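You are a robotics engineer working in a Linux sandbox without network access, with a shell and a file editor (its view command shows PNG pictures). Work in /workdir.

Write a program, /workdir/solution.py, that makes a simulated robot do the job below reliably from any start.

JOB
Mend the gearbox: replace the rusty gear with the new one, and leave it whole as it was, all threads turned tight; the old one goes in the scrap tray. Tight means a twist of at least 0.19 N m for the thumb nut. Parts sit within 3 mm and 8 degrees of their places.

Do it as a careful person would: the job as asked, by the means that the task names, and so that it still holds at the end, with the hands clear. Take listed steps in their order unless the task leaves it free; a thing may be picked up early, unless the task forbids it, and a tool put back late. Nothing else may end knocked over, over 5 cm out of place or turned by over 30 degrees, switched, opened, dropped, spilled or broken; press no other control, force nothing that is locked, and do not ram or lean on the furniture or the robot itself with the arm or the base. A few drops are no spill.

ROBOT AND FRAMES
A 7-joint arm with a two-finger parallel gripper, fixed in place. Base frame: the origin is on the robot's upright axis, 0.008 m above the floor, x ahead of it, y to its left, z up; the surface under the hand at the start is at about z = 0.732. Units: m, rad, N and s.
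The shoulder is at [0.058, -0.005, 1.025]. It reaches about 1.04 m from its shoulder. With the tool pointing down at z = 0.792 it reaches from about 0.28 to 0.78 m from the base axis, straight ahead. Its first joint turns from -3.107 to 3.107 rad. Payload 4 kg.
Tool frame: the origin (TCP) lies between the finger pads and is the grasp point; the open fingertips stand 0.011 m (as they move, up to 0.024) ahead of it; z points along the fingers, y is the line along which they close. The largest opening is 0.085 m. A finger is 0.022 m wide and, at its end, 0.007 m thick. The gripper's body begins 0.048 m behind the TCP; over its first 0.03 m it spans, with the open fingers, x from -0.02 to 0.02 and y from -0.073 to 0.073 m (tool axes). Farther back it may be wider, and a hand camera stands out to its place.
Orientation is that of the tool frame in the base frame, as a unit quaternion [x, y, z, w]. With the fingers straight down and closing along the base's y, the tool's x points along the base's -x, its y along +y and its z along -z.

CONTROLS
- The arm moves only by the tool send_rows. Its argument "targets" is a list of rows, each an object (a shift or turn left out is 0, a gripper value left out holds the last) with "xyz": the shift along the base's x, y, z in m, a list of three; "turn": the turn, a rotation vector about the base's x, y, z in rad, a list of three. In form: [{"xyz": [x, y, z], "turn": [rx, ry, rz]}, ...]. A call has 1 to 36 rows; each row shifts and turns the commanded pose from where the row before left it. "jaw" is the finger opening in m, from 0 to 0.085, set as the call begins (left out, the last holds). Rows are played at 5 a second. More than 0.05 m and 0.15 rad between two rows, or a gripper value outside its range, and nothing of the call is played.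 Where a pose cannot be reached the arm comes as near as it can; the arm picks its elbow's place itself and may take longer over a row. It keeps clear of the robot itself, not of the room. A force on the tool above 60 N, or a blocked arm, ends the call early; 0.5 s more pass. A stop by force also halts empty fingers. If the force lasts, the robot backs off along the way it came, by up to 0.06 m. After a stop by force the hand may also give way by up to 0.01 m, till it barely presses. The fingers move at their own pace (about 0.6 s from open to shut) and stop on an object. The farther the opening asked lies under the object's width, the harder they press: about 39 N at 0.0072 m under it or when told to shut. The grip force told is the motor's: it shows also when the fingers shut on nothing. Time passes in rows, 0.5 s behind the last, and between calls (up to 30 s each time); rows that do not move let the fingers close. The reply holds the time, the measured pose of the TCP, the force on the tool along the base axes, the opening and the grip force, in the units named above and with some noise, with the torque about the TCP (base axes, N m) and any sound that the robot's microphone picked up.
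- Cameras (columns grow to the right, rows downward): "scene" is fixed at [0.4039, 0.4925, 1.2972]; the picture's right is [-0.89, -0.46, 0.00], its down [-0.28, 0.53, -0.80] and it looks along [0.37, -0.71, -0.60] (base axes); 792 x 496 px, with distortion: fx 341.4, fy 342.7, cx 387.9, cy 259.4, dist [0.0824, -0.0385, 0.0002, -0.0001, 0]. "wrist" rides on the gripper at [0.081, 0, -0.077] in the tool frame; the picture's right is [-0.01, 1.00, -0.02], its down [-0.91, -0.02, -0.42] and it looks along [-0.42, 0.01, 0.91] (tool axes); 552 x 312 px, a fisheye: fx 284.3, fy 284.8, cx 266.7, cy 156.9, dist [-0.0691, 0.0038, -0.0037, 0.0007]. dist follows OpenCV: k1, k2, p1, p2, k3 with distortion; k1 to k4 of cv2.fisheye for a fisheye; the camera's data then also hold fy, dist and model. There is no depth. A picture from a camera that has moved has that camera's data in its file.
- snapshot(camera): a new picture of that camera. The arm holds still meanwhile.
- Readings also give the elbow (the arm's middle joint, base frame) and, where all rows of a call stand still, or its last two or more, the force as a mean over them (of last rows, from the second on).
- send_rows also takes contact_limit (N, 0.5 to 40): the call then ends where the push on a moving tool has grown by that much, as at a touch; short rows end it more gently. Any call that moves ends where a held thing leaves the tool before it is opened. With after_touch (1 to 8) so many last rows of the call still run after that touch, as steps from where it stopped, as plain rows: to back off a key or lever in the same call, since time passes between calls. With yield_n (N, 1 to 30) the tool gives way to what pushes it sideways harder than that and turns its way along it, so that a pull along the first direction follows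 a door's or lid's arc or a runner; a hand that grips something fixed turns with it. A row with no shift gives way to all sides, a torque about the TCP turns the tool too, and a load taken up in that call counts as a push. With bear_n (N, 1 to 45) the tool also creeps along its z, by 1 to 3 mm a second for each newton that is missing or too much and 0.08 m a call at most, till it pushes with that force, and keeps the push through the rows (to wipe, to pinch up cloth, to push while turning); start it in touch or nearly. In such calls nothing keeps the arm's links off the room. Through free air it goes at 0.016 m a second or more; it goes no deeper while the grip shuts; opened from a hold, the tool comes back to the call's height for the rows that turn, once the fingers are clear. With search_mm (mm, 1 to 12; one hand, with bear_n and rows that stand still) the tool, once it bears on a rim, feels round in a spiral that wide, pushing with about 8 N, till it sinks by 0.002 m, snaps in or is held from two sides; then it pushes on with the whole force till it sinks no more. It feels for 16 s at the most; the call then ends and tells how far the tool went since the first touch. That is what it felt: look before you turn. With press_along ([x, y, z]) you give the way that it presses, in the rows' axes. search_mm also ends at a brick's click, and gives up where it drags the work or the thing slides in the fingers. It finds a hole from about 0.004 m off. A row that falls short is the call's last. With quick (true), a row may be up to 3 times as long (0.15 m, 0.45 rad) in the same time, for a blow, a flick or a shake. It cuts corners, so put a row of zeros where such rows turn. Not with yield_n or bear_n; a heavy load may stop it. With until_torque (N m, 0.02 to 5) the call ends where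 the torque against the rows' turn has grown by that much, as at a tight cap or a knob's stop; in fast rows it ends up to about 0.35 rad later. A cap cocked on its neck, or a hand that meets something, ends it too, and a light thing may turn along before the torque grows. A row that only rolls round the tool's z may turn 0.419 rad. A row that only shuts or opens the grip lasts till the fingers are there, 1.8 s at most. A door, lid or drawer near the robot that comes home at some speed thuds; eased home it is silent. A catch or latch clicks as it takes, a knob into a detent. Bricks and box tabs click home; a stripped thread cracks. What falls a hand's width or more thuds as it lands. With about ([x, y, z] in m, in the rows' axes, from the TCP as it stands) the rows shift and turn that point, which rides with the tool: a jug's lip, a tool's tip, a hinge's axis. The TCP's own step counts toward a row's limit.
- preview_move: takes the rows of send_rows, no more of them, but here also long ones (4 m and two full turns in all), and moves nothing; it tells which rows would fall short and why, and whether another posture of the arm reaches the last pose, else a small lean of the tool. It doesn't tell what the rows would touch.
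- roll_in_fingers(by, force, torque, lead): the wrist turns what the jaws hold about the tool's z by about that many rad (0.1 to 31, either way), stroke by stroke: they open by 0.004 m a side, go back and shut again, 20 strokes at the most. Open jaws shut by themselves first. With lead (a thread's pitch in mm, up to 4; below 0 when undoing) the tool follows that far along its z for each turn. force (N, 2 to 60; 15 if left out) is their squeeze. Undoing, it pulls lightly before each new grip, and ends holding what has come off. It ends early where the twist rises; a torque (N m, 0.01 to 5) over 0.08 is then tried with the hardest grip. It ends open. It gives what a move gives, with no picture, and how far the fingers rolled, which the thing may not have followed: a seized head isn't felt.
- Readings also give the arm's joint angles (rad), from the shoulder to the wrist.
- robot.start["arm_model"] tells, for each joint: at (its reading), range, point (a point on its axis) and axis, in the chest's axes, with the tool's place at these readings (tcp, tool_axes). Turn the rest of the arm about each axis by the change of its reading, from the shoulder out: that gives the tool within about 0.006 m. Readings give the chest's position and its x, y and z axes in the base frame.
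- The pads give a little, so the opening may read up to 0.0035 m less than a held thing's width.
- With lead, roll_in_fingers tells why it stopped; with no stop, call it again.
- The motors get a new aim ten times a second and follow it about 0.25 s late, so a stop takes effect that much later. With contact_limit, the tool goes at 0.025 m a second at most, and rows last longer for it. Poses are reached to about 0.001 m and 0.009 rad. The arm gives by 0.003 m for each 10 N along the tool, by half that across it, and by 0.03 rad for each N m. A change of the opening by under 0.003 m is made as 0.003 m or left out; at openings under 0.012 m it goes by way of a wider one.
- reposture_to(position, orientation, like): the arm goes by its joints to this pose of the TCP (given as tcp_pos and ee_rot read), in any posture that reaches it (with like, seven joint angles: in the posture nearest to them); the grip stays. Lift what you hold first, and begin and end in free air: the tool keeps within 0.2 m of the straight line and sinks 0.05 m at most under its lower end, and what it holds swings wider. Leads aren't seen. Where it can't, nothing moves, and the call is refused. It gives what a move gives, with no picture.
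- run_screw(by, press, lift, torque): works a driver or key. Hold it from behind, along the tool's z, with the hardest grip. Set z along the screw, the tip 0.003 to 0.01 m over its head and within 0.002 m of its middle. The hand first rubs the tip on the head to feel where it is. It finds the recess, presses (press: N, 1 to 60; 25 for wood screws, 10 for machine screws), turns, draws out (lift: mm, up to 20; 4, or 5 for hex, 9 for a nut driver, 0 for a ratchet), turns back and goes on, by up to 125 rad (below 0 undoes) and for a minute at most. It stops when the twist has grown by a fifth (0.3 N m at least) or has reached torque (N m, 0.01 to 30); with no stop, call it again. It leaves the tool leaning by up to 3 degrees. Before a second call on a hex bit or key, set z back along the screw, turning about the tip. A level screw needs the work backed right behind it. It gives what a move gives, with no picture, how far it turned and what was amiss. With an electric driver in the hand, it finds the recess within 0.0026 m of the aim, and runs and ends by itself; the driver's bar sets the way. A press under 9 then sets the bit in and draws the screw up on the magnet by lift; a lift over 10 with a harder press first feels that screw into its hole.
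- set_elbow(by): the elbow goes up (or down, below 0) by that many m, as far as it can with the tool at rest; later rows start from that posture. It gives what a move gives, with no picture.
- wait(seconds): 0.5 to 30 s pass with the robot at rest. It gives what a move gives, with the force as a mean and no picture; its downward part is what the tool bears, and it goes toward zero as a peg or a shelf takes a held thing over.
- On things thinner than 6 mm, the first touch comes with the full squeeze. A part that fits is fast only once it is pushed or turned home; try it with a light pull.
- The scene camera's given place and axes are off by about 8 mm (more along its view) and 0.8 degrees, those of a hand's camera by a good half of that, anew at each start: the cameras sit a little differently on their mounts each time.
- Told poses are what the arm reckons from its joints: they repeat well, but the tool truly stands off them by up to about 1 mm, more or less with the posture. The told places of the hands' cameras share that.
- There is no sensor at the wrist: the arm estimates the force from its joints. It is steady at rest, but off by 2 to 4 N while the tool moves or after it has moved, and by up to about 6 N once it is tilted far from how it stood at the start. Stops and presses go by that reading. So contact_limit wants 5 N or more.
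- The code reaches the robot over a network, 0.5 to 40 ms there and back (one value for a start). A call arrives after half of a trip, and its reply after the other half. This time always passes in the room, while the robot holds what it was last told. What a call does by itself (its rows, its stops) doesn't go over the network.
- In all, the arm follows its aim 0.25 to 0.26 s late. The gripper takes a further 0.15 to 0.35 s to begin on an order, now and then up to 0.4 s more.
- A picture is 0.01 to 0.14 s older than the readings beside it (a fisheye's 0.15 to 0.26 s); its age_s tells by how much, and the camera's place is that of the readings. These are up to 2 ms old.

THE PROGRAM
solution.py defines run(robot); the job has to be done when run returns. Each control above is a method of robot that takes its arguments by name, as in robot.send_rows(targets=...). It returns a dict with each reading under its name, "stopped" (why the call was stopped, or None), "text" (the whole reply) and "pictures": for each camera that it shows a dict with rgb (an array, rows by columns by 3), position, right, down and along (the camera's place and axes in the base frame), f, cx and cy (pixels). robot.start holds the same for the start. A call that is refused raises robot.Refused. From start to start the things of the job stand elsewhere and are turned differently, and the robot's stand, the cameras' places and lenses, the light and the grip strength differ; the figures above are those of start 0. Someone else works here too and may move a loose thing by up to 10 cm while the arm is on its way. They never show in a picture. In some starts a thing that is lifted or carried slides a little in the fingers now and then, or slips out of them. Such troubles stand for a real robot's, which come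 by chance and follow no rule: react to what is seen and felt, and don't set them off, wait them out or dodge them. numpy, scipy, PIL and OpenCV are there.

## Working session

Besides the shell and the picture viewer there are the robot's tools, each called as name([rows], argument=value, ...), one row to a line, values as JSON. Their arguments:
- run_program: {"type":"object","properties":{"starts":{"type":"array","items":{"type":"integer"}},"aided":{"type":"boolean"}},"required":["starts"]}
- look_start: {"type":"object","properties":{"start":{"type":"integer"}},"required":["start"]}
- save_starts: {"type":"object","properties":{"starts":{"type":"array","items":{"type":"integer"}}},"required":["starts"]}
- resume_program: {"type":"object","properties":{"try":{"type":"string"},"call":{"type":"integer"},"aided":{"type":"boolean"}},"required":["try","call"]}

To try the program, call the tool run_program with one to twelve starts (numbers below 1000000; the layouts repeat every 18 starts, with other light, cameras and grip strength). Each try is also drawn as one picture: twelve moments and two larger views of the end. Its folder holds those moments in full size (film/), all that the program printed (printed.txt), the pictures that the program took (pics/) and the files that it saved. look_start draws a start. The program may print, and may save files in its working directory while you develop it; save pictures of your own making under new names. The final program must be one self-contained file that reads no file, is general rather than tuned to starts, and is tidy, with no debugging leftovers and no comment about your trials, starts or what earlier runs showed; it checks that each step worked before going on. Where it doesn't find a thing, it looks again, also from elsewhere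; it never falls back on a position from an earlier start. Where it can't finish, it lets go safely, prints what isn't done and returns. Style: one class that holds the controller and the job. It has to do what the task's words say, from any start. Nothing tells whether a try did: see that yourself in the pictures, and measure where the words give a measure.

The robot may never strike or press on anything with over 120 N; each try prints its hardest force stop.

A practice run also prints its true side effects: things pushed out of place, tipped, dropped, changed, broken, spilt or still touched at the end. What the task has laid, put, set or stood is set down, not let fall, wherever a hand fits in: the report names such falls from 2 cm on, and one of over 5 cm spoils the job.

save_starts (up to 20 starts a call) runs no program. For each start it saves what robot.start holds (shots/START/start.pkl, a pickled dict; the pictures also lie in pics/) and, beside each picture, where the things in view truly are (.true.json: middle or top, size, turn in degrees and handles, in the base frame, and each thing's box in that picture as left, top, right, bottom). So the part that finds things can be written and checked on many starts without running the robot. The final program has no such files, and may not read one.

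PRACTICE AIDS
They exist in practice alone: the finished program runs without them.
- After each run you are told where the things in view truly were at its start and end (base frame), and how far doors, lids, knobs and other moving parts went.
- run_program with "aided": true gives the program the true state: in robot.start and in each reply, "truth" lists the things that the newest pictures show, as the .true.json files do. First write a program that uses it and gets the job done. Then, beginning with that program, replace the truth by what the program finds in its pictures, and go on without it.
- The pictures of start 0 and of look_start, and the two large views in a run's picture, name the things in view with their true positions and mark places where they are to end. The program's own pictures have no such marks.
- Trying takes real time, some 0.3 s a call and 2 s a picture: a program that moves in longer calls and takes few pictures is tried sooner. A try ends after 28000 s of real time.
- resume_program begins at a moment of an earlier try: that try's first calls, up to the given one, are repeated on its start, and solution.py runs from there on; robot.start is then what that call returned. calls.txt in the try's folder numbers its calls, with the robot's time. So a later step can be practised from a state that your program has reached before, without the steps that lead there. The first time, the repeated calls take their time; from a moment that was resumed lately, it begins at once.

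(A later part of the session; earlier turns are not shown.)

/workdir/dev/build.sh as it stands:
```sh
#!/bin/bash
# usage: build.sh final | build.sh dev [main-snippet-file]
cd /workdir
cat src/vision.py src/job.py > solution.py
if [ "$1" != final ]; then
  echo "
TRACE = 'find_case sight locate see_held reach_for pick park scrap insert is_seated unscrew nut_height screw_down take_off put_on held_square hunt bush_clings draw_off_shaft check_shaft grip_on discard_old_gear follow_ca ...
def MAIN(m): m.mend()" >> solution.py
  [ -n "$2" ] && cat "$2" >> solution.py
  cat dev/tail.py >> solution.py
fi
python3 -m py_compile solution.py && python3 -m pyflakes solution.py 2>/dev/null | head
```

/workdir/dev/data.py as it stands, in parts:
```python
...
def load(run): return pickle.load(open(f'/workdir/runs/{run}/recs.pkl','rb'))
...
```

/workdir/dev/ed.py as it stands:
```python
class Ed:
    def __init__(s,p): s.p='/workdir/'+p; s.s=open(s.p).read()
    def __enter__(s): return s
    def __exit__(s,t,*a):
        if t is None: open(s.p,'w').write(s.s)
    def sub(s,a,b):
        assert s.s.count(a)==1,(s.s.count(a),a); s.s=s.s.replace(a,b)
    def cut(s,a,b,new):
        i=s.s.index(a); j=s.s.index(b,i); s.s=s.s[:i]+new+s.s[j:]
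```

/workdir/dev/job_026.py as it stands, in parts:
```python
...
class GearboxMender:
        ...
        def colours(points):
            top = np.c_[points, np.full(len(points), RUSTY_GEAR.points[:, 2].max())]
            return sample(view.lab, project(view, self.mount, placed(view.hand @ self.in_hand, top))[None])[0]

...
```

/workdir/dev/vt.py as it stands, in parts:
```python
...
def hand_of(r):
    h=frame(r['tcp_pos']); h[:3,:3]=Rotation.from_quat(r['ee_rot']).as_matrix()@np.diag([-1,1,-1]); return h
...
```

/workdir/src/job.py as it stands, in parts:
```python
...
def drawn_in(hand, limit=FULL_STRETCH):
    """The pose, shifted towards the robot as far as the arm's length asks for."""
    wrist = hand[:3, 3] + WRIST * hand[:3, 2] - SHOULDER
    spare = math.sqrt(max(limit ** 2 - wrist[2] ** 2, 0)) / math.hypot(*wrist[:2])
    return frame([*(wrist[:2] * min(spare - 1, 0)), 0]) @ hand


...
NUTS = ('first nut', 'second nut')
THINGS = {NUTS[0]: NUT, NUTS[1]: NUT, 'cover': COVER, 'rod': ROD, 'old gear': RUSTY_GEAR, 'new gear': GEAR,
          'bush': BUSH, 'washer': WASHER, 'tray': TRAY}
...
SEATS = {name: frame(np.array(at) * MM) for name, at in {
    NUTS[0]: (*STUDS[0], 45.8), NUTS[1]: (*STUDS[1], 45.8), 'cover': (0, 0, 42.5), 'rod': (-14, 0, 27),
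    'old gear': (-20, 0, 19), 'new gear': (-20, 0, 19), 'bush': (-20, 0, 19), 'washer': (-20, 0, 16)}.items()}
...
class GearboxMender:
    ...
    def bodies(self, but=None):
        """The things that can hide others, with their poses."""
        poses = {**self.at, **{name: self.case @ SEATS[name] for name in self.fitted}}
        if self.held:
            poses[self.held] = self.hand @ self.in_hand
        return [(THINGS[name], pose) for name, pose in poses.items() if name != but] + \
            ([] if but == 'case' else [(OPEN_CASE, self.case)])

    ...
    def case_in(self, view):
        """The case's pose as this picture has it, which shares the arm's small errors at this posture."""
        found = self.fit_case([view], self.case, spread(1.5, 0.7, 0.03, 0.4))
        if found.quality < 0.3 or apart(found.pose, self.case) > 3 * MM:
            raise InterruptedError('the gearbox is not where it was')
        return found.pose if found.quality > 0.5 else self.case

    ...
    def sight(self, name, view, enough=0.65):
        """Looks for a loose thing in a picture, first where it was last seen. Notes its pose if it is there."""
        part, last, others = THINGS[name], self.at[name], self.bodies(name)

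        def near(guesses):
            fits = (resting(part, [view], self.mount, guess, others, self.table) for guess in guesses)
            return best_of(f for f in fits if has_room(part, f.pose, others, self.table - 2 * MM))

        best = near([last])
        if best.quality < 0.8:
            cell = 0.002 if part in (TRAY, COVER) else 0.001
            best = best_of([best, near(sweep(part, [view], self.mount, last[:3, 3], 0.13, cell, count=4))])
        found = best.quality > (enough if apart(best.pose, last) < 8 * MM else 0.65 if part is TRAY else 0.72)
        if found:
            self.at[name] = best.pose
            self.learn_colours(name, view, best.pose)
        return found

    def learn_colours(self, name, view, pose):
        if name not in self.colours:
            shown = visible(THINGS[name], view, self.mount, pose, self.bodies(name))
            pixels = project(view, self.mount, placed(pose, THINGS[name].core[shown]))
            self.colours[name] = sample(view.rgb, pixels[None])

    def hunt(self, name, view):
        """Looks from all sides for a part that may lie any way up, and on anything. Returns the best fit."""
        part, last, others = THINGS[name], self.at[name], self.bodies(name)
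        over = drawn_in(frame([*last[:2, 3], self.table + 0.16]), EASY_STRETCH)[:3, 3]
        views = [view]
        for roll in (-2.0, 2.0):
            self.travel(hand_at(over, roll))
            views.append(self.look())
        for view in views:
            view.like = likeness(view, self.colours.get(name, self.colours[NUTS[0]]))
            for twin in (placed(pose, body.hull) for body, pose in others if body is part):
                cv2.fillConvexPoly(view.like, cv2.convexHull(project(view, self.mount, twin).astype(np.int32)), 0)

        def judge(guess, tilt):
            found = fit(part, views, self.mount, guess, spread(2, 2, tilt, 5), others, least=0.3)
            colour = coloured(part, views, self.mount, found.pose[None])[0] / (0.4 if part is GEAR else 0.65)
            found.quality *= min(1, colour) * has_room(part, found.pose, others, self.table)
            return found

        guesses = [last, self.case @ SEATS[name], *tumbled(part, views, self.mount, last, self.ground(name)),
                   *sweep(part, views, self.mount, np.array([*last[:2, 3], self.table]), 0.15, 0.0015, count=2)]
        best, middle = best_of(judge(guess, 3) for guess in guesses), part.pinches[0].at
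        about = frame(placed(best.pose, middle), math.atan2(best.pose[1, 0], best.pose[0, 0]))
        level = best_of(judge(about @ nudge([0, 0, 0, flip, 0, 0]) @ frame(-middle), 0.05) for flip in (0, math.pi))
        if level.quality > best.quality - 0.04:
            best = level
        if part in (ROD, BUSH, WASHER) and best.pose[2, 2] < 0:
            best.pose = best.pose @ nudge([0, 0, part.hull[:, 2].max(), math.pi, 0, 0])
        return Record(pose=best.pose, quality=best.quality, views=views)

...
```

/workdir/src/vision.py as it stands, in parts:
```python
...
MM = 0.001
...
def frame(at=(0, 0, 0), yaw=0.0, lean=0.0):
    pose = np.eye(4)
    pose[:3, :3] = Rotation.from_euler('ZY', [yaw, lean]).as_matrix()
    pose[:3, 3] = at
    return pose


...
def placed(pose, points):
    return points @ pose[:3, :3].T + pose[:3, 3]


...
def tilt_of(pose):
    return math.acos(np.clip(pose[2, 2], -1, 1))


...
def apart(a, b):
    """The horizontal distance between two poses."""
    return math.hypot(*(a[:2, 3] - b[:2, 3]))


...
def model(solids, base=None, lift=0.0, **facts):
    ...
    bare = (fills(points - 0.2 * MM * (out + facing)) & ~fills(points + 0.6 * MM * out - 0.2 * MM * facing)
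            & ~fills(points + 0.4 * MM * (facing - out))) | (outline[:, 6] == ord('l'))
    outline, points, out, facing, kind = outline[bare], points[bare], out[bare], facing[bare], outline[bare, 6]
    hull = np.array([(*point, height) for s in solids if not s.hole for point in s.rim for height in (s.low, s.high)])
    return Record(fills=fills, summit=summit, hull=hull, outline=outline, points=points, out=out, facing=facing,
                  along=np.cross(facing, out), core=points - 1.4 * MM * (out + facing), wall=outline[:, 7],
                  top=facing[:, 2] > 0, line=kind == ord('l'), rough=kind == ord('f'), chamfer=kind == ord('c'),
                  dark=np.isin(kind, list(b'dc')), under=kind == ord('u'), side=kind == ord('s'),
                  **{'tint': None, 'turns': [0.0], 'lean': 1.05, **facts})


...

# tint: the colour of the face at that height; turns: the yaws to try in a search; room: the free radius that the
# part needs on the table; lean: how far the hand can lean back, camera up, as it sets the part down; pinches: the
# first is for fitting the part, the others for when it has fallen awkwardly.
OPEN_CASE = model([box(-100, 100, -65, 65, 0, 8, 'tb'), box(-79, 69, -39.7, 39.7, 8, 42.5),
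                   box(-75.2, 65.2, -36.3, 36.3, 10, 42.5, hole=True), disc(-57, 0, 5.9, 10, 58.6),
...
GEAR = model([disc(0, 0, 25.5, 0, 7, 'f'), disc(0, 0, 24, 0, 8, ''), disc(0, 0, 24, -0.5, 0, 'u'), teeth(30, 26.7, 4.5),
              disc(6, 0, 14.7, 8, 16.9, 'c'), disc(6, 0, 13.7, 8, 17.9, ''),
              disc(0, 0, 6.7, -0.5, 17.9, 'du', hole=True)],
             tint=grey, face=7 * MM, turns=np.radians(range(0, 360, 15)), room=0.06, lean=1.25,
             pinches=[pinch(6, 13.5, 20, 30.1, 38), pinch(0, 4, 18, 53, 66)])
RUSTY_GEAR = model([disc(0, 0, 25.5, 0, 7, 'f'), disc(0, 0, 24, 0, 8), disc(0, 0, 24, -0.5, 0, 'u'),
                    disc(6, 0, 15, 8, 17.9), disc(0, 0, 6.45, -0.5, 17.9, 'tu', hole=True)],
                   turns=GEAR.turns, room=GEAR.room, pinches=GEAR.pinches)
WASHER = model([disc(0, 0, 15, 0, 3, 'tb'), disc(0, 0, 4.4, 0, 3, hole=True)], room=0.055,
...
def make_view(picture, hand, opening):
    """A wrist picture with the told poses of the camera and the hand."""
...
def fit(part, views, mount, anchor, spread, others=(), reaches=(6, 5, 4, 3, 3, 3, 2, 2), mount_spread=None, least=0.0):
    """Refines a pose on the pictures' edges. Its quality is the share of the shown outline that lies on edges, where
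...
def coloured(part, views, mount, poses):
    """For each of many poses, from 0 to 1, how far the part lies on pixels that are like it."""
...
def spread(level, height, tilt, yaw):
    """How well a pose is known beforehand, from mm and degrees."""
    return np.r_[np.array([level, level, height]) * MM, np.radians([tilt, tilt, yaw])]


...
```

View /workdir/pics/a.png

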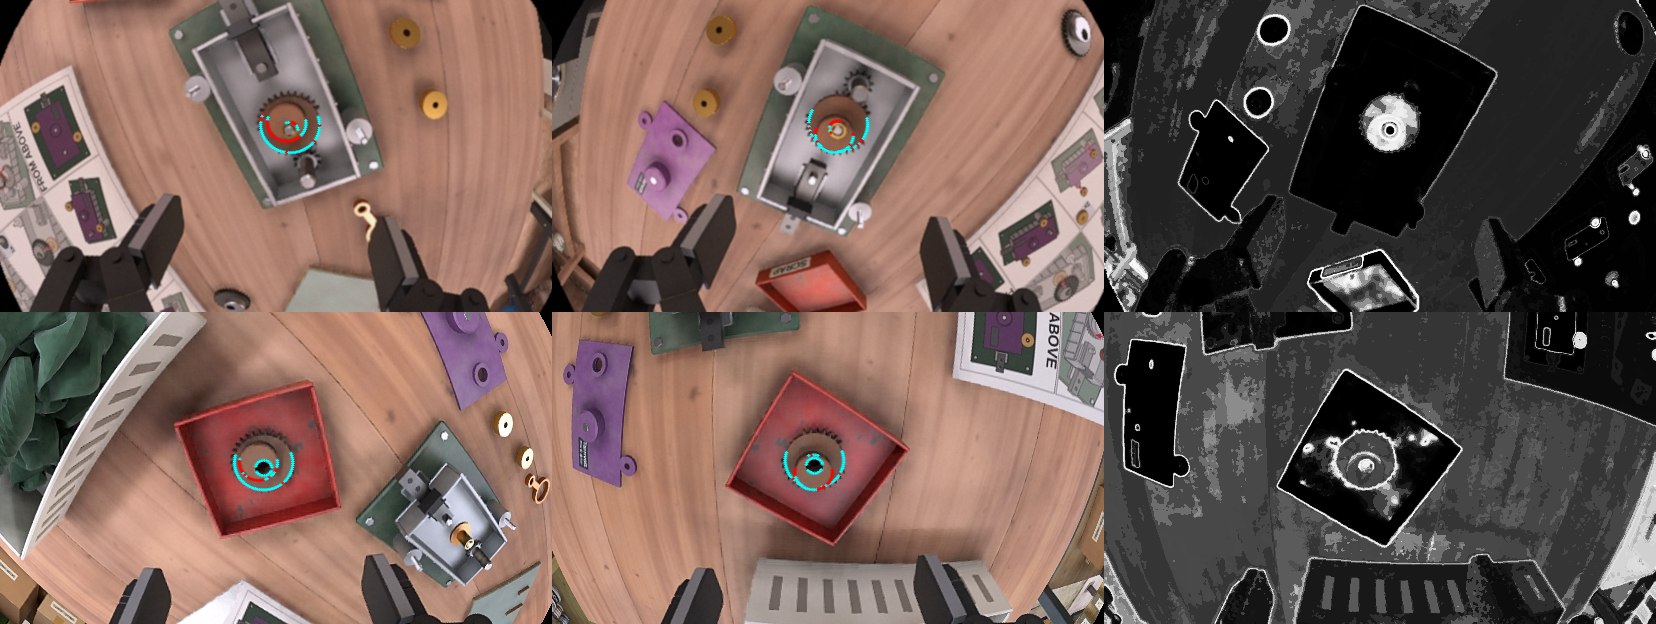

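```bash
cd /workdir/dev; python3 - <<'E'
from ed import Ed
with Ed('src/job.py') as e:
    e.sub('''        part, last, others = THINGS[name], self.at[name], self.bodies(name)
        over = drawn_in(frame([*last''','''        part, last, others, seat = THINGS[name], self.at[name], self.bodies(name), self.case @ SEATS[name]
        over = drawn_in(frame([*last''')
    e.sub('''            colour = coloured(part, views, self.mount, found.pose[None])[0] / (0.4 if part is GEAR else 0.65)
            found.quality *= ''','''            colour = coloured(part, views, self.mount, found.pose[None])[0] / part.vivid
            if part is RUSTY_GEAR and apart(found.pose, seat) < 2.5 * MM:       # the bush fills its clearest edge
                found.quality += 0.15
            found.quality *= ''')
    e.sub("guesses = [last, self.case @ SEATS[name], *tumbled", "guesses = [last, seat, *tumbled")
with Ed('src/vision.py') as e:
    e.sub("**{'tint': None, 'turns': [0.0], 'lean': 1.05, **facts})", "**{'tint': None, 'turns': [0.0], 'lean': 1.05, 'vivid': 0.65, **facts})")
    e.sub("room=0.06, lean=1.25,", "room=0.06, lean=1.25, vivid=0.4,")
    e.sub("room=GEAR.room, pinches=GEAR.pinches)", "room=GEAR.room, vivid=0.5, pinches=GEAR.pinches)")
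    e.sub('''# tint: the colour of the face at that height; turns: the yaws to try in a search; room: the free radius that the
# part needs on the table; lean: how far the hand can lean back, camera up, as it sets the part down; pinches: the
# first is for fitting the part, the others for when it has fallen awkwardly.
''','''# tint: the colour of the face at that height; turns: the yaws to try in a search; room: the free radius that the
# part needs on the table; lean: how far the hand can lean back, camera up, as it sets the part down; vivid: how well
# its hue stands out, from 0 to 1; pinches: the first is for fitting the part, the others for when it has fallen.
''')
E
cd ..; awk 'length>120' src/*.py; dev/build.sh final; cd dev; cat > og2.py <<'E'
from vt import *
import solution as S
def mk(r):
    class Rb: start=r
    m=S.GearboxMender(Rb); m.mount=r['mount']; m.case=r['case']; m.table=r['case'][2,3]; m.at=dict(r['at']); m.fitted=set(r['fitted']); return m
def sv(r): return S.make_view(r['pic'],hand_of(r),r['grip_width'])
for a in sys.argv[1:]:
    run,n=a.split(':')
    R=load(run); log=open('/workdir/runs/%s/log.txt'%run).readlines()
    c=[int(l[1:].split()[0]) for l in log if ">reach_for ['old gear']" in l][0]
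    r=[r for r in R if r['call']>c][0]; m=mk(r); v=sv(r)
    pose=S.fit(S.RUSTY_GEAR,[v],m.mount,m.case_in(v)@S.SEATS['old gear'],S.spread(.3,.1,.05,.3),m.bodies('old gear')).pose
    m.learn_colours('old gear',v,pose); col=m.colours['old gear']
    for l in [l for l in log if 'HUNT old gear' in l][:int(n)]:
        c=int(l[1:].split()[0]); rs=[r for r in R if r['call']<=c][-3:]; m=mk(rs[0]); vs=[sv(r) for r in rs]
        m.colours={'old gear':col,S.NUTS[0]:col}; it=iter(vs[1:]); m.look=lambda:next(it); m.travel=lambda *a,**k:None
        f=m.hunt('old gear',vs[0])
        print(run,l.strip()[10:62],'| now',round(f.quality,2),(S.placed(f.pose,S.RUSTY_GEAR.hull.mean(0))*1e3).round(1),round(np.degrees(S.tilt_of(f.pose))),flush=True)
E
python3 og2.py 050_start151:6 047_start115:7 031_start32:6
```

```text
050_start151    HUNT old gear 0.56 [608.8, -28.3, 767.8] tilt 0 [ | now 0.8 [608.8 -28.1 767.2] 3
050_start151    HUNT old gear 0.42 [610.4, -28.7, 766.8] tilt 0 [ | now 0.64 [610.3 -28.7 766.9] 0
050_start151    HUNT old gear 0.26 [608.9, -29.1, 766.7] tilt 0 [ | now 0.47 [608.9 -29.1 766.7] 0
050_start151    HUNT old gear 0.29 [610.1, -28.5, 769.0] tilt 0 [ | now 0.52 [610.1 -28.5 769. ] 0
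050_start151    HUNT old gear 0.31 [640.7, -254.6, 768.2] tilt 37 | now 0.4 [609.6 -29.1 768.8] 0
050_start151    HUNT old gear 0.2 [607.7, -28.8, 767.9] tilt 0 [( | now 0.41 [607.7 -28.8 767.9] 0
047_start115    HUNT old gear 0.54 [685.2, -252.7, 754.1] tilt 0  | now 0.74 [ 685.2 -252.6  753.8] 1
047_start115    HUNT old gear 0.53 [684.5, -252.7, 753.9] tilt 0  | now 0.68 [ 684.5 -252.7  753.9] 0
047_start115    HUNT old gear 0.57 [685.5, -252.8, 754.6] tilt 0  | now 0.75 [ 685.4 -253.1  754.1] 0
047_start115    HUNT old gear 0.46 [684.7, -252.8, 753.7] tilt 0  | now 0.6 [ 684.7 -252.8  753.7] 0
047_start115    HUNT old gear 0.45 [685.2, -252.8, 754.1] tilt 0  | now 0.47 [ 685.2 -252.8  754.1] 0
047_start115    HUNT old gear 0.2 [605.1, -249.8, 785.3] tilt 95  | now 0.26 [ 605.1 -249.8  785.3] 95
047_start115    HUNT old gear 0.39 [648.7, -212.7, 780.3] tilt 12 | now 0.42 [ 646.1 -215.5  779.9] 128
031_start32    HUNT old gear 0.65 [557.6, 83.4, 763.4] tilt 1 [] | now 0.81 [557.6  83.4 763.5] 0
031_start32    HUNT old gear 0.49 [556.8, 83.2, 764.3] tilt 0 [] | now 0.65 [556.8  83.3 764.1] 0
031_start32    HUNT old gear 0.28 [558.3, 464.1, 753.8] tilt 40  | now 0.35 [557.3  83.  762.8] 0
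031_start32    HUNT old gear 0.58 [558.4, 76.0, 770.9] tilt 5 [( | now 0.76 [557.3  82.4 764.4] 1
031_start32    HUNT old gear 0.3 [395.7, -53.7, 757.7] tilt 154  | now 0.43 [399.2 -55.9 757.9] 154
031_start32    HUNT old gear 0.38 [125.1, 420.0, 761.9] tilt 150 | now 0.4 [122.6 420.9 760.5] 151
```

```bash
cd /workdir; dev/build.sh final; grep -n 'truth\|pickle\|open(' solution.py; wc solution.py; md5sum solution.py
```

```text
 1508  9784 80063 solution.py
86cfe0e298c21c884aec177e61b54fd4  solution.py
```

run_program(starts=[200,201,202,203,204,205,206,207,208,209,210,211])

```text
start 200: the program ran to its end; ended at 450 s after 151 calls; force stops 0; side effects: none; picture: runs/051_start200/film.png
truly, at the start (base frame, m): gear case middle [0.694, 0.112, 0.762], turned -61.0 degrees; gear middle [0.738, 0.36, 0.75], turned 97.0 degrees; drive pinion middle [0.667, 0.162, 0.771], turned -61.0 degrees; drive slider middle [0.726, 0.055, 0.759], turned -61.0 degrees; gear case cover middle [0.692, 0.116, 0.783], turned -61.0 degrees; thumb nut middle [0.631, 0.123, 0.785], turned -61.0 degrees; thumb nut middle [0.757, 0.101, 0.785], turned -61.0 degrees; scrap tray top [0.847, -0.072, 0.736], turned -121.0 degrees; scrap tray middle [0.847, -0.072, 0.744], turned -121.0 degrees
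truly, at the end (base frame, m): gear case middle [0.694, 0.112, 0.762], turned -61.0 degrees; thrust washer middle [0.685, 0.13, 0.749], turned -62.0 degrees; gear bush middle [0.685, 0.13, 0.761], turned -62.0 degrees; gear middle [0.738, 0.36, 0.75], turned 97.0 degrees; drive pinion middle [0.667, 0.162, 0.771], turned -61.0 degrees; drive slider middle [0.726, 0.055, 0.759], turned -61.0 degrees; connecting rod middle [0.591, 0.251, 0.736], turned -46.0 degrees; slider wiper middle [0.727, 0.053, 0.766], turned -61.0 degrees; gear case cover middle [0.492, 0.132, 0.741], turned -54.0 degrees; thumb nut middle [0.585, 0.053, 0.739], turned 148.0 degrees; thumb nut middle [0.62, -0.014, 0.739], turned 140.0 degrees; rusty gear middle [0.833, -0.068, 0.745], turned -75.0 degrees; scrap tray top [0.847, -0.072, 0.736], turned -121.0 degrees; scrap tray middle [0.847, -0.072, 0.744], turned -121.0 degrees; green work t-shirt middle [0.906, -0.296, 0.791], its own corners (two of the hem, then the upper outer ends) [[0.932, -0.209, 0.739], [0.919, -0.251, 0.738], [0.855, -0.226, 0.755], [0.871, -0.219, 0.738]], the middle of its top edge [0.9, -0.316, 0.833], 10% lying open; small laundry basket middle [0.903, -0.304, 0.777], turned -85.0 degrees
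stopped: it found no way there; nothing moved. Not done: check the washer and the bush; have the washer on; have the bush on; have the new gear on; have the rod on; have the cover on; have the first nut on; have the second nut on

start 201: the program ran to its end; ended at 885 s after 307 calls; force stops 0; side effects: none; picture: runs/051_start201/film.png
truly, at the start (base frame, m): gear case middle [0.706, 0.119, 0.768], turned -54.0 degrees; gear middle [0.665, 0.309, 0.756], turned 149.0 degrees; drive pinion middle [0.673, 0.165, 0.777], turned -54.0 degrees; drive slider middle [0.744, 0.066, 0.765], turned -54.0 degrees; gear case cover middle [0.703, 0.123, 0.789], turned -54.0 degrees; thumb nut middle [0.642, 0.123, 0.791], turned -54.0 degrees; thumb nut middle [0.77, 0.116, 0.791], turned -54.0 degrees; scrap tray top [0.757, -0.103, 0.742], turned -71.0 degrees
truly, at the end (base frame, m): gear case middle [0.706, 0.119, 0.768], turned -54.0 degrees; drive pinion middle [0.673, 0.165, 0.777], turned -54.0 degrees; drive slider middle [0.744, 0.066, 0.765], turned -55.0 degrees; slider wiper middle [0.745, 0.065, 0.772], turned -55.0 degrees; gear case cover middle [0.703, 0.123, 0.789], turned -54.0 degrees; thumb nut middle [0.642, 0.123, 0.791], turned 35.0 degrees; thumb nut middle [0.77, 0.116, 0.791], turned 132.0 degrees; rusty gear middle [0.758, -0.104, 0.751], turned -72.0 degrees; scrap tray top [0.757, -0.103, 0.742], turned -71.0 degrees; scrap tray middle [0.757, -0.103, 0.75], turned -71.0 degrees; gearbox leaflet middle [0.93, 0.162, 0.87], turned -88.0 degrees; gear board middle [0.655, 0.419, 0.746], turned -80.0 degrees
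The gearbox is mended.

start 202: the program ran to its end; ended at 884 s after 327 calls; force stops 0; side effects: none; picture: runs/051_start202/film.png
truly, at the start (base frame, m): gear case middle [0.471, 0.311, 0.772], turned -70.0 degrees; gear middle [0.52, 0.527, 0.759], turned 170.0 degrees; drive pinion middle [0.452, 0.365, 0.781], turned -70.0 degrees; drive slider middle [0.493, 0.25, 0.768], turned -70.0 degrees; gear case cover middle [0.469, 0.316, 0.793], turned -70.0 degrees; thumb nut middle [0.41, 0.332, 0.795], turned -70.0 degrees; thumb nut middle [0.532, 0.291, 0.795], turned -70.0 degrees; scrap tray top [0.636, 0.024, 0.745], turned -90.0 degrees
truly, at the end (base frame, m): gear case middle [0.471, 0.311, 0.772], turned -70.0 degrees; drive pinion middle [0.452, 0.365, 0.781], turned -67.0 degrees; drive slider middle [0.493, 0.251, 0.768], turned -70.0 degrees; slider wiper middle [0.494, 0.248, 0.776], turned -71.0 degrees; gear case cover middle [0.47, 0.317, 0.793], turned -70.0 degrees; thumb nut middle [0.41, 0.332, 0.795], turned 125.0 degrees; thumb nut middle [0.531, 0.29, 0.795], turned 113.0 degrees; rusty gear middle [0.638, 0.024, 0.754], turned -109.0 degrees; scrap tray top [0.636, 0.024, 0.745], turned -90.0 degrees; gearbox leaflet middle [0.822, 0.396, 0.874], turned -90.0 degrees; scrap tray middle [0.636, 0.024, 0.754], turned -90.0 degrees; gear board middle [0.522, 0.583, 0.75], turned -93.0 degrees
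The gearbox is mended.

start 203: the program ran to its end; ended at 926 s after 329 calls; force stops 0; side effects: none; picture: runs/051_start203/film.png
truly, at the start (base frame, m): gear case middle [0.629, 0.261, 0.772], turned -50.0 degrees; gear middle [0.685, 0.551, 0.76], turned -46.0 degrees; drive pinion middle [0.592, 0.304, 0.781], turned -50.0 degrees; drive slider middle [0.671, 0.211, 0.769], turned -50.0 degrees; gear case cover middle [0.626, 0.265, 0.793], turned -50.0 degrees; thumb nut middle [0.565, 0.259, 0.795], turned -50.0 degrees; thumb nut middle [0.693, 0.262, 0.795], turned -50.0 degrees; scrap tray top [0.724, -0.006, 0.746], turned -91.0 degrees; scrap tray middle [0.724, -0.006, 0.754], turned -91.0 degrees
truly, at the end (base frame, m): gear case middle [0.629, 0.261, 0.772], turned -50.0 degrees; drive pinion middle [0.593, 0.304, 0.781], turned -50.0 degrees; drive slider middle [0.671, 0.211, 0.769], turned -50.0 degrees; slider wiper middle [0.672, 0.209, 0.776], turned -50.0 degrees; gear case cover middle [0.627, 0.265, 0.793], turned -50.0 degrees; thumb nut middle [0.565, 0.259, 0.795], turned 136.0 degrees; thumb nut middle [0.693, 0.262, 0.795], turned 142.0 degrees; rusty gear middle [0.725, -0.006, 0.755], turned -74.0 degrees; scrap tray top [0.724, -0.006, 0.746], turned -91.0 degrees; scrap tray middle [0.724, -0.006, 0.754], turned -91.0 degrees; gearbox leaflet middle [0.944, 0.333, 0.875], turned -91.0 degrees; gear board middle [0.672, 0.541, 0.75], turned -75.0 degrees
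The gearbox is mended.

start 204: the program ran to its end; ended at 883 s after 314 calls; force stops 0; side effects: none; picture: runs/051_start204/film.png
truly, at the start (base frame, m): gear case middle [0.666, 0.039, 0.777], turned -85.0 degrees; gear middle [0.727, 0.242, 0.764], turned 175.0 degrees; drive pinion middle [0.66, 0.096, 0.786], turned -85.0 degrees; drive slider middle [0.672, -0.025, 0.773], turned -85.0 degrees; gear case cover middle [0.665, 0.044, 0.798], turned -85.0 degrees; thumb nut middle [0.612, 0.074, 0.8], turned -85.0 degrees; thumb nut middle [0.719, 0.004, 0.8], turned -85.0 degrees; scrap tray top [0.722, -0.194, 0.75], turned -89.0 degrees; gear board middle [0.739, 0.322, 0.755], turned -92.0 degrees
truly, at the end (base frame, m): gear case middle [0.666, 0.039, 0.777], turned -85.0 degrees; drive pinion middle [0.66, 0.096, 0.786], turned -85.0 degrees; drive slider middle [0.672, -0.025, 0.773], turned -85.0 degrees; slider wiper middle [0.672, -0.027, 0.781], turned -85.0 degrees; gear case cover middle [0.665, 0.044, 0.798], turned -85.0 degrees; thumb nut middle [0.612, 0.074, 0.8], turned 8.0 degrees; thumb nut middle [0.719, 0.004, 0.8], turned 108.0 degrees; rusty gear middle [0.723, -0.195, 0.759], turned -106.0 degrees; scrap tray top [0.722, -0.194, 0.75], turned -89.0 degrees; scrap tray middle [0.722, -0.194, 0.759], turned -89.0 degrees; gearbox leaflet middle [1.002, 0.066, 0.879], turned -88.0 degrees; gear board middle [0.739, 0.322, 0.755], turned -92.0 degrees
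The gearbox is mended.

start 205: the program ran to its end; ended at 920 s after 333 calls; force stops 0; side effects: none; picture: runs/051_start205/film.png
truly, at the start (base frame, m): gear case middle [0.61, -0.047, 0.777], turned -88.0 degrees; gear middle [0.79, 0.196, 0.755], turned 145.0 degrees; drive pinion middle [0.609, 0.009, 0.786], turned -88.0 degrees; drive slider middle [0.612, -0.112, 0.773], turned -88.0 degrees; slider wiper middle [0.612, -0.114, 0.781], turned -88.0 degrees; gear case cover middle [0.61, -0.042, 0.798], turned -88.0 degrees; thumb nut middle [0.559, -0.009, 0.8], turned -88.0 degrees; thumb nut middle [0.662, -0.086, 0.8], turned -88.0 degrees; scrap tray top [0.686, -0.254, 0.75], turned -125.0 degrees; scrap tray middle [0.686, -0.254, 0.759], turned -125.0 degrees
truly, at the end (base frame, m): gear case middle [0.61, -0.048, 0.777], turned -88.0 degrees; drive pinion middle [0.608, 0.009, 0.786], turned -87.0 degrees; drive slider middle [0.612, -0.112, 0.773], turned -88.0 degrees; slider wiper middle [0.612, -0.114, 0.781], turned -88.0 degrees; gear case cover middle [0.611, -0.043, 0.798], turned -88.0 degrees; thumb nut middle [0.559, -0.009, 0.8], turned 3.0 degrees; thumb nut middle [0.661, -0.086, 0.8], turned 100.0 degrees; rusty gear middle [0.686, -0.253, 0.759], turned -105.0 degrees; scrap tray top [0.686, -0.254, 0.75], turned -125.0 degrees; scrap tray middle [0.686, -0.254, 0.759], turned -125.0 degrees; gearbox leaflet middle [0.926, 0.015, 0.879], turned -97.0 degrees; gear board middle [0.656, 0.298, 0.755], turned -128.0 degrees
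The gearbox is mended.

start 206: the program ran to its end; ended at 938 s after 336 calls; force stops 0; side effects: none; picture: runs/051_start206/film.png
truly, at the start (base frame, m): gear case middle [0.66, 0.015, 0.771], turned -137.0 degrees; gear middle [0.794, 0.254, 0.759], turned 37.0 degrees; drive pinion middle [0.702, 0.054, 0.78], turned -137.0 degrees; drive slider middle [0.613, -0.03, 0.768], turned -137.0 degrees; slider wiper middle [0.611, -0.031, 0.775], turned -137.0 degrees; gear case cover middle [0.664, 0.018, 0.792], turned -137.0 degrees; thumb nut middle [0.655, 0.079, 0.794], turned -137.0 degrees; thumb nut middle [0.665, -0.049, 0.794], turned -137.0 degrees; scrap tray top [0.746, -0.215, 0.745], turned -111.0 degrees; gear board middle [0.71, 0.321, 0.749], turned -83.0 degrees
truly, at the end (base frame, m): gear case middle [0.66, 0.015, 0.771], turned -137.0 degrees; drive pinion middle [0.702, 0.054, 0.78], turned -140.0 degrees; drive slider middle [0.613, -0.03, 0.768], turned -136.0 degrees; slider wiper middle [0.611, -0.031, 0.775], turned -137.0 degrees; gear case cover middle [0.664, 0.018, 0.792], turned -137.0 degrees; thumb nut middle [0.656, 0.079, 0.794], turned 57.0 degrees; thumb nut middle [0.665, -0.049, 0.794], turned 50.0 degrees; rusty gear middle [0.741, -0.213, 0.754], turned -162.0 degrees; scrap tray top [0.746, -0.215, 0.745], turned -111.0 degrees; scrap tray middle [0.746, -0.215, 0.753], turned -111.0 degrees; gearbox leaflet middle [0.962, 0.035, 0.874], turned -99.0 degrees; gear board middle [0.71, 0.321, 0.749], turned -83.0 degrees
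The gearbox is mended.

start 207: the program ran to its end; ended at 1008 s after 348 calls; force stops 0; side effects: none; picture: runs/051_start207/film.png
truly, at the start (base frame, m): gear case middle [0.603, 0.05, 0.766], turned -36.0 degrees; gear middle [0.696, 0.294, 0.754], turned -52.0 degrees; drive pinion middle [0.557, 0.083, 0.775], turned -36.0 degrees; drive slider middle [0.655, 0.011, 0.763], turned -36.0 degrees; gear case cover middle [0.599, 0.053, 0.787], turned -36.0 degrees; thumb nut middle [0.541, 0.033, 0.789], turned -36.0 degrees; thumb nut middle [0.665, 0.066, 0.789], turned -36.0 degrees; scrap tray top [0.646, -0.202, 0.74], turned -82.0 degrees; gear board middle [0.659, 0.333, 0.744], turned -88.0 degrees
truly, at the end (base frame, m): gear case middle [0.603, 0.049, 0.766], turned -36.0 degrees; drive pinion middle [0.557, 0.083, 0.775], turned -37.0 degrees; drive slider middle [0.655, 0.011, 0.763], turned -36.0 degrees; slider wiper middle [0.657, 0.01, 0.77], turned -36.0 degrees; gear case cover middle [0.599, 0.052, 0.787], turned -36.0 degrees; thumb nut middle [0.541, 0.033, 0.789], turned -84.0 degrees; thumb nut middle [0.665, 0.066, 0.789], turned 162.0 degrees; rusty gear middle [0.646, -0.203, 0.749], turned -55.0 degrees; scrap tray top [0.646, -0.202, 0.74], turned -82.0 degrees; gearbox leaflet middle [0.927, -0.008, 0.868], turned -80.0 degrees; scrap tray middle [0.646, -0.202, 0.748], turned -82.0 degrees; gear board middle [0.659, 0.333, 0.744], turned -88.0 degrees
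truly, parts that move: brown shipping carton back wall turns from 90 (shut) to 0 (open) degrees: 178 at the start, 178 to 178 on the way, 178 at the end; brown shipping carton back top flap turns from 90 (shut) to 0 (open) degrees: 0 at the start, 0 to 0 on the way, 0 at the end; brown shipping carton front bottom flap turns from 90 (shut) to 0 (open) degrees: 0 at the start, 0 to 0 on the way, 0 at the end; brown shipping carton back bottom flap turns from 90 (shut) to 0 (open) degrees: 0 at the start, 0 to 0 on the way, 0 at the end; brown shipping carton right bottom flap turns from 90 (shut) to 0 (open) degrees: -0 at the start, -0 to -0 on the way, -0 at the end
the rod slipped out of the fingers
the rod slipped out of the fingers
The gearbox is mended.

start 208: the program ran to its end; ended at 977 s after 354 calls; force stops 0; side effects: none; picture: runs/051_start208/film.png
truly, at the start (base frame, m): gear case middle [0.554, 0.098, 0.77], turned -91.0 degrees; gear middle [0.593, 0.32, 0.757], turned 92.0 degrees; drive pinion middle [0.555, 0.155, 0.779], turned -91.0 degrees; drive slider middle [0.553, 0.033, 0.766], turned -91.0 degrees; slider wiper middle [0.553, 0.031, 0.774], turned -91.0 degrees; gear case cover middle [0.554, 0.103, 0.791], turned -91.0 degrees; thumb nut middle [0.505, 0.139, 0.793], turned -91.0 degrees; thumb nut middle [0.603, 0.057, 0.793], turned -91.0 degrees; scrap tray top [0.684, -0.105, 0.743], turned -39.0 degrees; scrap tray middle [0.684, -0.105, 0.752], turned -39.0 degrees; gearbox leaflet middle [0.873, 0.19, 0.872], turned -83.0 degrees
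truly, at the end (base frame, m): gear case middle [0.554, 0.098, 0.77], turned -91.0 degrees; drive pinion middle [0.555, 0.155, 0.779], turned -91.0 degrees; drive slider middle [0.553, 0.033, 0.766], turned -91.0 degrees; slider wiper middle [0.553, 0.031, 0.774], turned -91.0 degrees; gear case cover middle [0.554, 0.103, 0.791], turned -91.0 degrees; thumb nut middle [0.505, 0.139, 0.793], turned 95.0 degrees; thumb nut middle [0.603, 0.057, 0.793], turned 96.0 degrees; rusty gear middle [0.685, -0.105, 0.752], turned -116.0 degrees; scrap tray top [0.684, -0.105, 0.743], turned -39.0 degrees; scrap tray middle [0.684, -0.105, 0.752], turned -39.0 degrees; gearbox leaflet middle [0.873, 0.19, 0.872], turned -83.0 degrees; gear board middle [0.589, 0.411, 0.748], turned -84.0 degrees
the rod slipped out of the fingers
the new gear slipped out of the fingers
The gearbox is mended.

start 209: the program ran to its end; ended at 933 s after 326 calls; force stops 0; side effects: none; picture: runs/051_start209/film.png
truly, at the start (base frame, m): gear case middle [0.679, 0.107, 0.769], turned -104.0 degrees; gear middle [0.739, 0.332, 0.757], turned 54.0 degrees; drive pinion middle [0.693, 0.162, 0.778], turned -104.0 degrees; drive slider middle [0.664, 0.044, 0.766], turned -104.0 degrees; slider wiper middle [0.663, 0.042, 0.773], turned -104.0 degrees; gear case cover middle [0.68, 0.112, 0.79], turned -104.0 degrees; thumb nut middle [0.64, 0.158, 0.792], turned -104.0 degrees; thumb nut middle [0.718, 0.056, 0.792], turned -104.0 degrees; scrap tray top [0.68, -0.14, 0.743], turned -86.0 degrees; scrap tray middle [0.68, -0.14, 0.751], turned -86.0 degrees
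truly, at the end (base frame, m): gear case middle [0.679, 0.107, 0.769], turned -104.0 degrees; drive pinion middle [0.693, 0.162, 0.778], turned -104.0 degrees; drive slider middle [0.664, 0.045, 0.766], turned -104.0 degrees; slider wiper middle [0.663, 0.042, 0.773], turned -104.0 degrees; gear case cover middle [0.681, 0.112, 0.79], turned -104.0 degrees; thumb nut middle [0.64, 0.158, 0.792], turned 87.0 degrees; thumb nut middle [0.718, 0.056, 0.792], turned 82.0 degrees; rusty gear middle [0.681, -0.139, 0.752], turned -131.0 degrees; scrap tray top [0.68, -0.14, 0.743], turned -86.0 degrees; scrap tray middle [0.68, -0.14, 0.751], turned -86.0 degrees; gearbox leaflet middle [0.932, 0.109, 0.871], turned -97.0 degrees; gear board middle [0.726, 0.426, 0.747], turned -96.0 degrees
The gearbox is mended.

start 210: the program ran to its end; ended at 915 s after 322 calls; force stops 0; side effects: none; picture: runs/051_start210/film.png
truly, at the start (base frame, m): gear case middle [0.669, 0.258, 0.763], turned -144.0 degrees; gear middle [0.703, 0.494, 0.75], turned -126.0 degrees; drive pinion middle [0.715, 0.292, 0.772], turned -144.0 degrees; drive slider middle [0.616, 0.22, 0.759], turned -144.0 degrees; slider wiper middle [0.614, 0.219, 0.766], turned -144.0 degrees; gear case cover middle [0.673, 0.261, 0.784], turned -144.0 degrees; thumb nut middle [0.672, 0.322, 0.786], turned -144.0 degrees; thumb nut middle [0.666, 0.194, 0.786], turned -144.0 degrees; scrap tray top [0.762, -0.015, 0.736], turned -41.0 degrees; scrap tray middle [0.762, -0.015, 0.745], turned -41.0 degrees
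truly, at the end (base frame, m): gear case middle [0.669, 0.259, 0.763], turned -144.0 degrees; drive pinion middle [0.715, 0.292, 0.772], turned -144.0 degrees; drive slider middle [0.617, 0.221, 0.759], turned -144.0 degrees; slider wiper middle [0.615, 0.22, 0.766], turned -144.0 degrees; gear case cover middle [0.674, 0.262, 0.784], turned -144.0 degrees; thumb nut middle [0.672, 0.323, 0.786], turned 38.0 degrees; thumb nut middle [0.666, 0.195, 0.786], turned 42.0 degrees; rusty gear middle [0.762, -0.015, 0.745], turned -175.0 degrees; scrap tray top [0.762, -0.015, 0.736], turned -41.0 degrees; scrap tray middle [0.762, -0.015, 0.745], turned -41.0 degrees; gearbox leaflet middle [0.954, 0.29, 0.865], turned -78.0 degrees; gear board middle [0.655, 0.515, 0.741], turned -101.0 degrees
The gearbox is mended.

start 211: the program ran to its end; ended at 904 s after 335 calls; force stops 0; side effects: none; picture: runs/051_start211/film.png
truly, at the start (base frame, m): gear case middle [0.575, 0.135, 0.776], turned -132.0 degrees; gear middle [0.73, 0.437, 0.763], turned 157.0 degrees; drive pinion middle [0.613, 0.177, 0.785], turned -132.0 degrees; drive slider middle [0.532, 0.086, 0.772], turned -132.0 degrees; gear case cover middle [0.579, 0.139, 0.797], turned -132.0 degrees; thumb nut middle [0.565, 0.198, 0.799], turned -132.0 degrees; thumb nut middle [0.586, 0.072, 0.799], turned -132.0 degrees; scrap tray top [0.707, -0.13, 0.749], turned -103.0 degrees
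truly, at the end (base frame, m): gear case middle [0.575, 0.135, 0.776], turned -132.0 degrees; drive pinion middle [0.613, 0.178, 0.785], turned -131.0 degrees; drive slider middle [0.532, 0.087, 0.772], turned -132.0 degrees; gear case cover middle [0.579, 0.138, 0.797], turned -132.0 degrees; thumb nut middle [0.564, 0.198, 0.799], turned 53.0 degrees; thumb nut middle [0.586, 0.072, 0.799], turned 58.0 degrees; rusty gear middle [0.709, -0.13, 0.758], turned -166.0 degrees; scrap tray top [0.707, -0.13, 0.749], turned -103.0 degrees; scrap tray middle [0.707, -0.13, 0.758], turned -103.0 degrees; gearbox leaflet middle [0.958, 0.076, 0.878], turned -110.0 degrees; gear board middle [0.726, 0.42, 0.754], turned -103.0 degrees
The gearbox is mended.
```

```bash
cd /workdir; md5sum solution.py; ls runs/051_start200 runs/051_start200/film; tail -22 runs/051_start200/calls.txt; ls runs/051_start200/pics | tail -6; echo; for r in 048_start128 050_start146; do grep -A14 '<discard_old_gear' -B22 runs/$r/log.txt | grep -v ' fit \|snap' | cut -c1-200 | sed 's/  */ /g'; echo; done; echo "unfolds per run:"; grep -c '>unfold' runs/0[45]*/log.txt | awk -F: '$2>1'
```

```text
86cfe0e298c21c884aec177e61b54fd4  solution.py
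runs/051_start200:
calls.txt
film
film.png
pics
printed.txt
solution.py

runs/051_start200/film:
00_0s.png
01_24s.png
02_61s.png
03_84s.png
04_105s.png
05_137s.png
06_181s.png
07_221s.png
08_268s.png
09_321s.png
10_402s.png
11_450s.png
129 390.7 s snapshot
130 396.3 s send_rows
131 396.3 s snapshot
132 401.9 s send_rows
133 402.0 s snapshot
134 404.2 s send_rows
135 411.9 s send_rows
136 413.9 s send_rows
137 416.6 s send_rows
138 416.6 s snapshot
139 420.5 s send_rows
140 420.5 s snapshot
141 422.4 s send_rows
142 426.5 s send_rows
143 427.6 s send_rows
144 429.3 s send_rows
145 436.4 s send_rows
146 436.4 s snapshot
147 441.8 s send_rows
148 442.6 s send_rows
149 448.0 s reposture_to
150 449.9 s send_rows
171_wrist.json
171_wrist.png
173_wrist.json
173_wrist.png
180_wrist.json
180_wrist.png

[144 419] >unfold [] 
[145 422] send 13 {} p [616.7, -54.1, 1059.3] aimerr [0.0, -0.5, -0.7] f [0.5, -1.7, 0.9] tz 0.0 w 0.0853 j3,7 0.155 1.127 
[146 426] repo 0 {} p [559.9, 0.4, 1060.1] aimerr [-56.8, 54.1, 0.2] f [-0.8, 0.2, -0.8] tz -0.04 w 0.0853 j3,7 0.009 0.005 
[147 429] send 11 {'jaw': 0.085} p [814.9, -69.8, 877.1] aimerr [-0.3, -0.7, -0.3] f [-0.5, 0.0, 1.4] tz 0.02 w 0.0853 j3,7 0.047 0.016 
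[148 429] >sight ['tray'] 
[148 429] <sight True
[148 429] >sight ['old gear'] 
[148 429] <sight True
[148 429] <discard_old_gear True
[148 429] >check_shaft [] 
[149 433] send 18 {'jaw': 0.085} p [682.9, 149.7, 835.9] aimerr [0.5, 0.0, 0.7] f [0.7, 0.9, 0.4] tz -0.01 w 0.0853 j3,7 -0.281 1.328 
[150 433] >is_seated ['bush'] 
[150 433] <is_seated True
[150 433] >is_seated ['washer'] 
[150 433] <is_seated True
[150 433] <check_shaft True
[150 433] >put_on ['washer'] 
[150 433] <put_on True

[133 392] <sight True
[134 395] send 5 {} p [830.9, -76.0, 808.5] aimerr [0.4, -0.0, -0.8] f [0.0, 0.2, -1.3] tz 0.06 w 0.0299 j3,7 -0.262 1.85 
[135 398] send 16 {'contact_limit': 6} p [830.9, -75.8, 773.7] aimerr [0.4, 0.2, 4.4] f [0.0, 0.2, 3.2] tz 0.01 w 0.0299 j3,7 -0.257 1.841 
[136 401] send 1 {'jaw': 0.038} p [830.9, -75.8, 773.7] aimerr [0.4, 0.2, 4.4] f [-0.9, 0.5, 0.3] tz 0.01 w 0.0384 j3,7 -0.257 1.843 
[137 402] send 6 {} p [830.4, -75.9, 799.6] aimerr [-0.1, 0.1, 0.3] f [-1.1, -0.2, 0.5] tz 0.03 w 0.0384 j3,7 -0.26 1.848 
[137 402] >locate ['tray'] 
[138 407] send 24 {'jaw': 0.085} p [822.2, -72.6, 850.6] aimerr [7.6, -3.3, -26.2] f [-0.7, -0.4, 0.7] tz -0.09 w 0.0851 j3,7 0.058 1.134 out of reach, approached as far as the arm can: row 13 (row
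[138 407] >unfold [] 
[139 410] send 14 {} p [616.1, -55.4, 1060.4] aimerr [-0.9, -0.8, 0.4] f [-0.2, 0.3, 0.0] tz 0.02 w 0.0851 j3,7 0.026 1.134 
[140 414] repo 0 {} p [560.3, 0.2, 1060.2] aimerr [-56.5, 55.0, 0.1] f [-1.0, 0.8, 1.1] tz -0.04 w 0.0851 j3,7 0.005 0.007 
[141 417] send 11 {'jaw': 0.085} p [813.5, -69.8, 876.9] aimerr [-1.1, -0.5, 0.1] f [-0.3, 0.4, 1.0] tz 0.05 w 0.0851 j3,7 0.047 0.014 
[142 417] >sight ['tray'] 
[142 417] <sight True
[142 417] >sight ['old gear'] 
[142 417] <sight True
[142 417] <discard_old_gear True
[142 417] >check_shaft [] 
[143 421] send 18 {'jaw': 0.085} p [682.1, 149.2, 835.8] aimerr [0.0, 0.3, 0.6] f [-0.9, 0.9, -0.7] tz -0.04 w 0.0851 j3,7 -0.29 1.326 
[144 421] >is_seated ['washer'] 
[144 421] <is_seated True
[144 421] >is_seated ['bush'] 
[144 421] <is_seated True
[144 421] <check_shaft True
[144 421] >put_on ['washer'] 
[144 421] <put_on True

unfolds per run:
runs/043_start80/log.txt:2
runs/043_start83/log.txt:2
runs/046_start92/log.txt:3
runs/046_start95/log.txt:2
runs/047_start114/log.txt:3
runs/047_start119/log.txt:2
runs/048_start128/log.txt:2
runs/049_start137/log.txt:2
runs/049_start138/log.txt:7
runs/050_start146/log.txt:2
runs/050_start155/log.txt:2
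```

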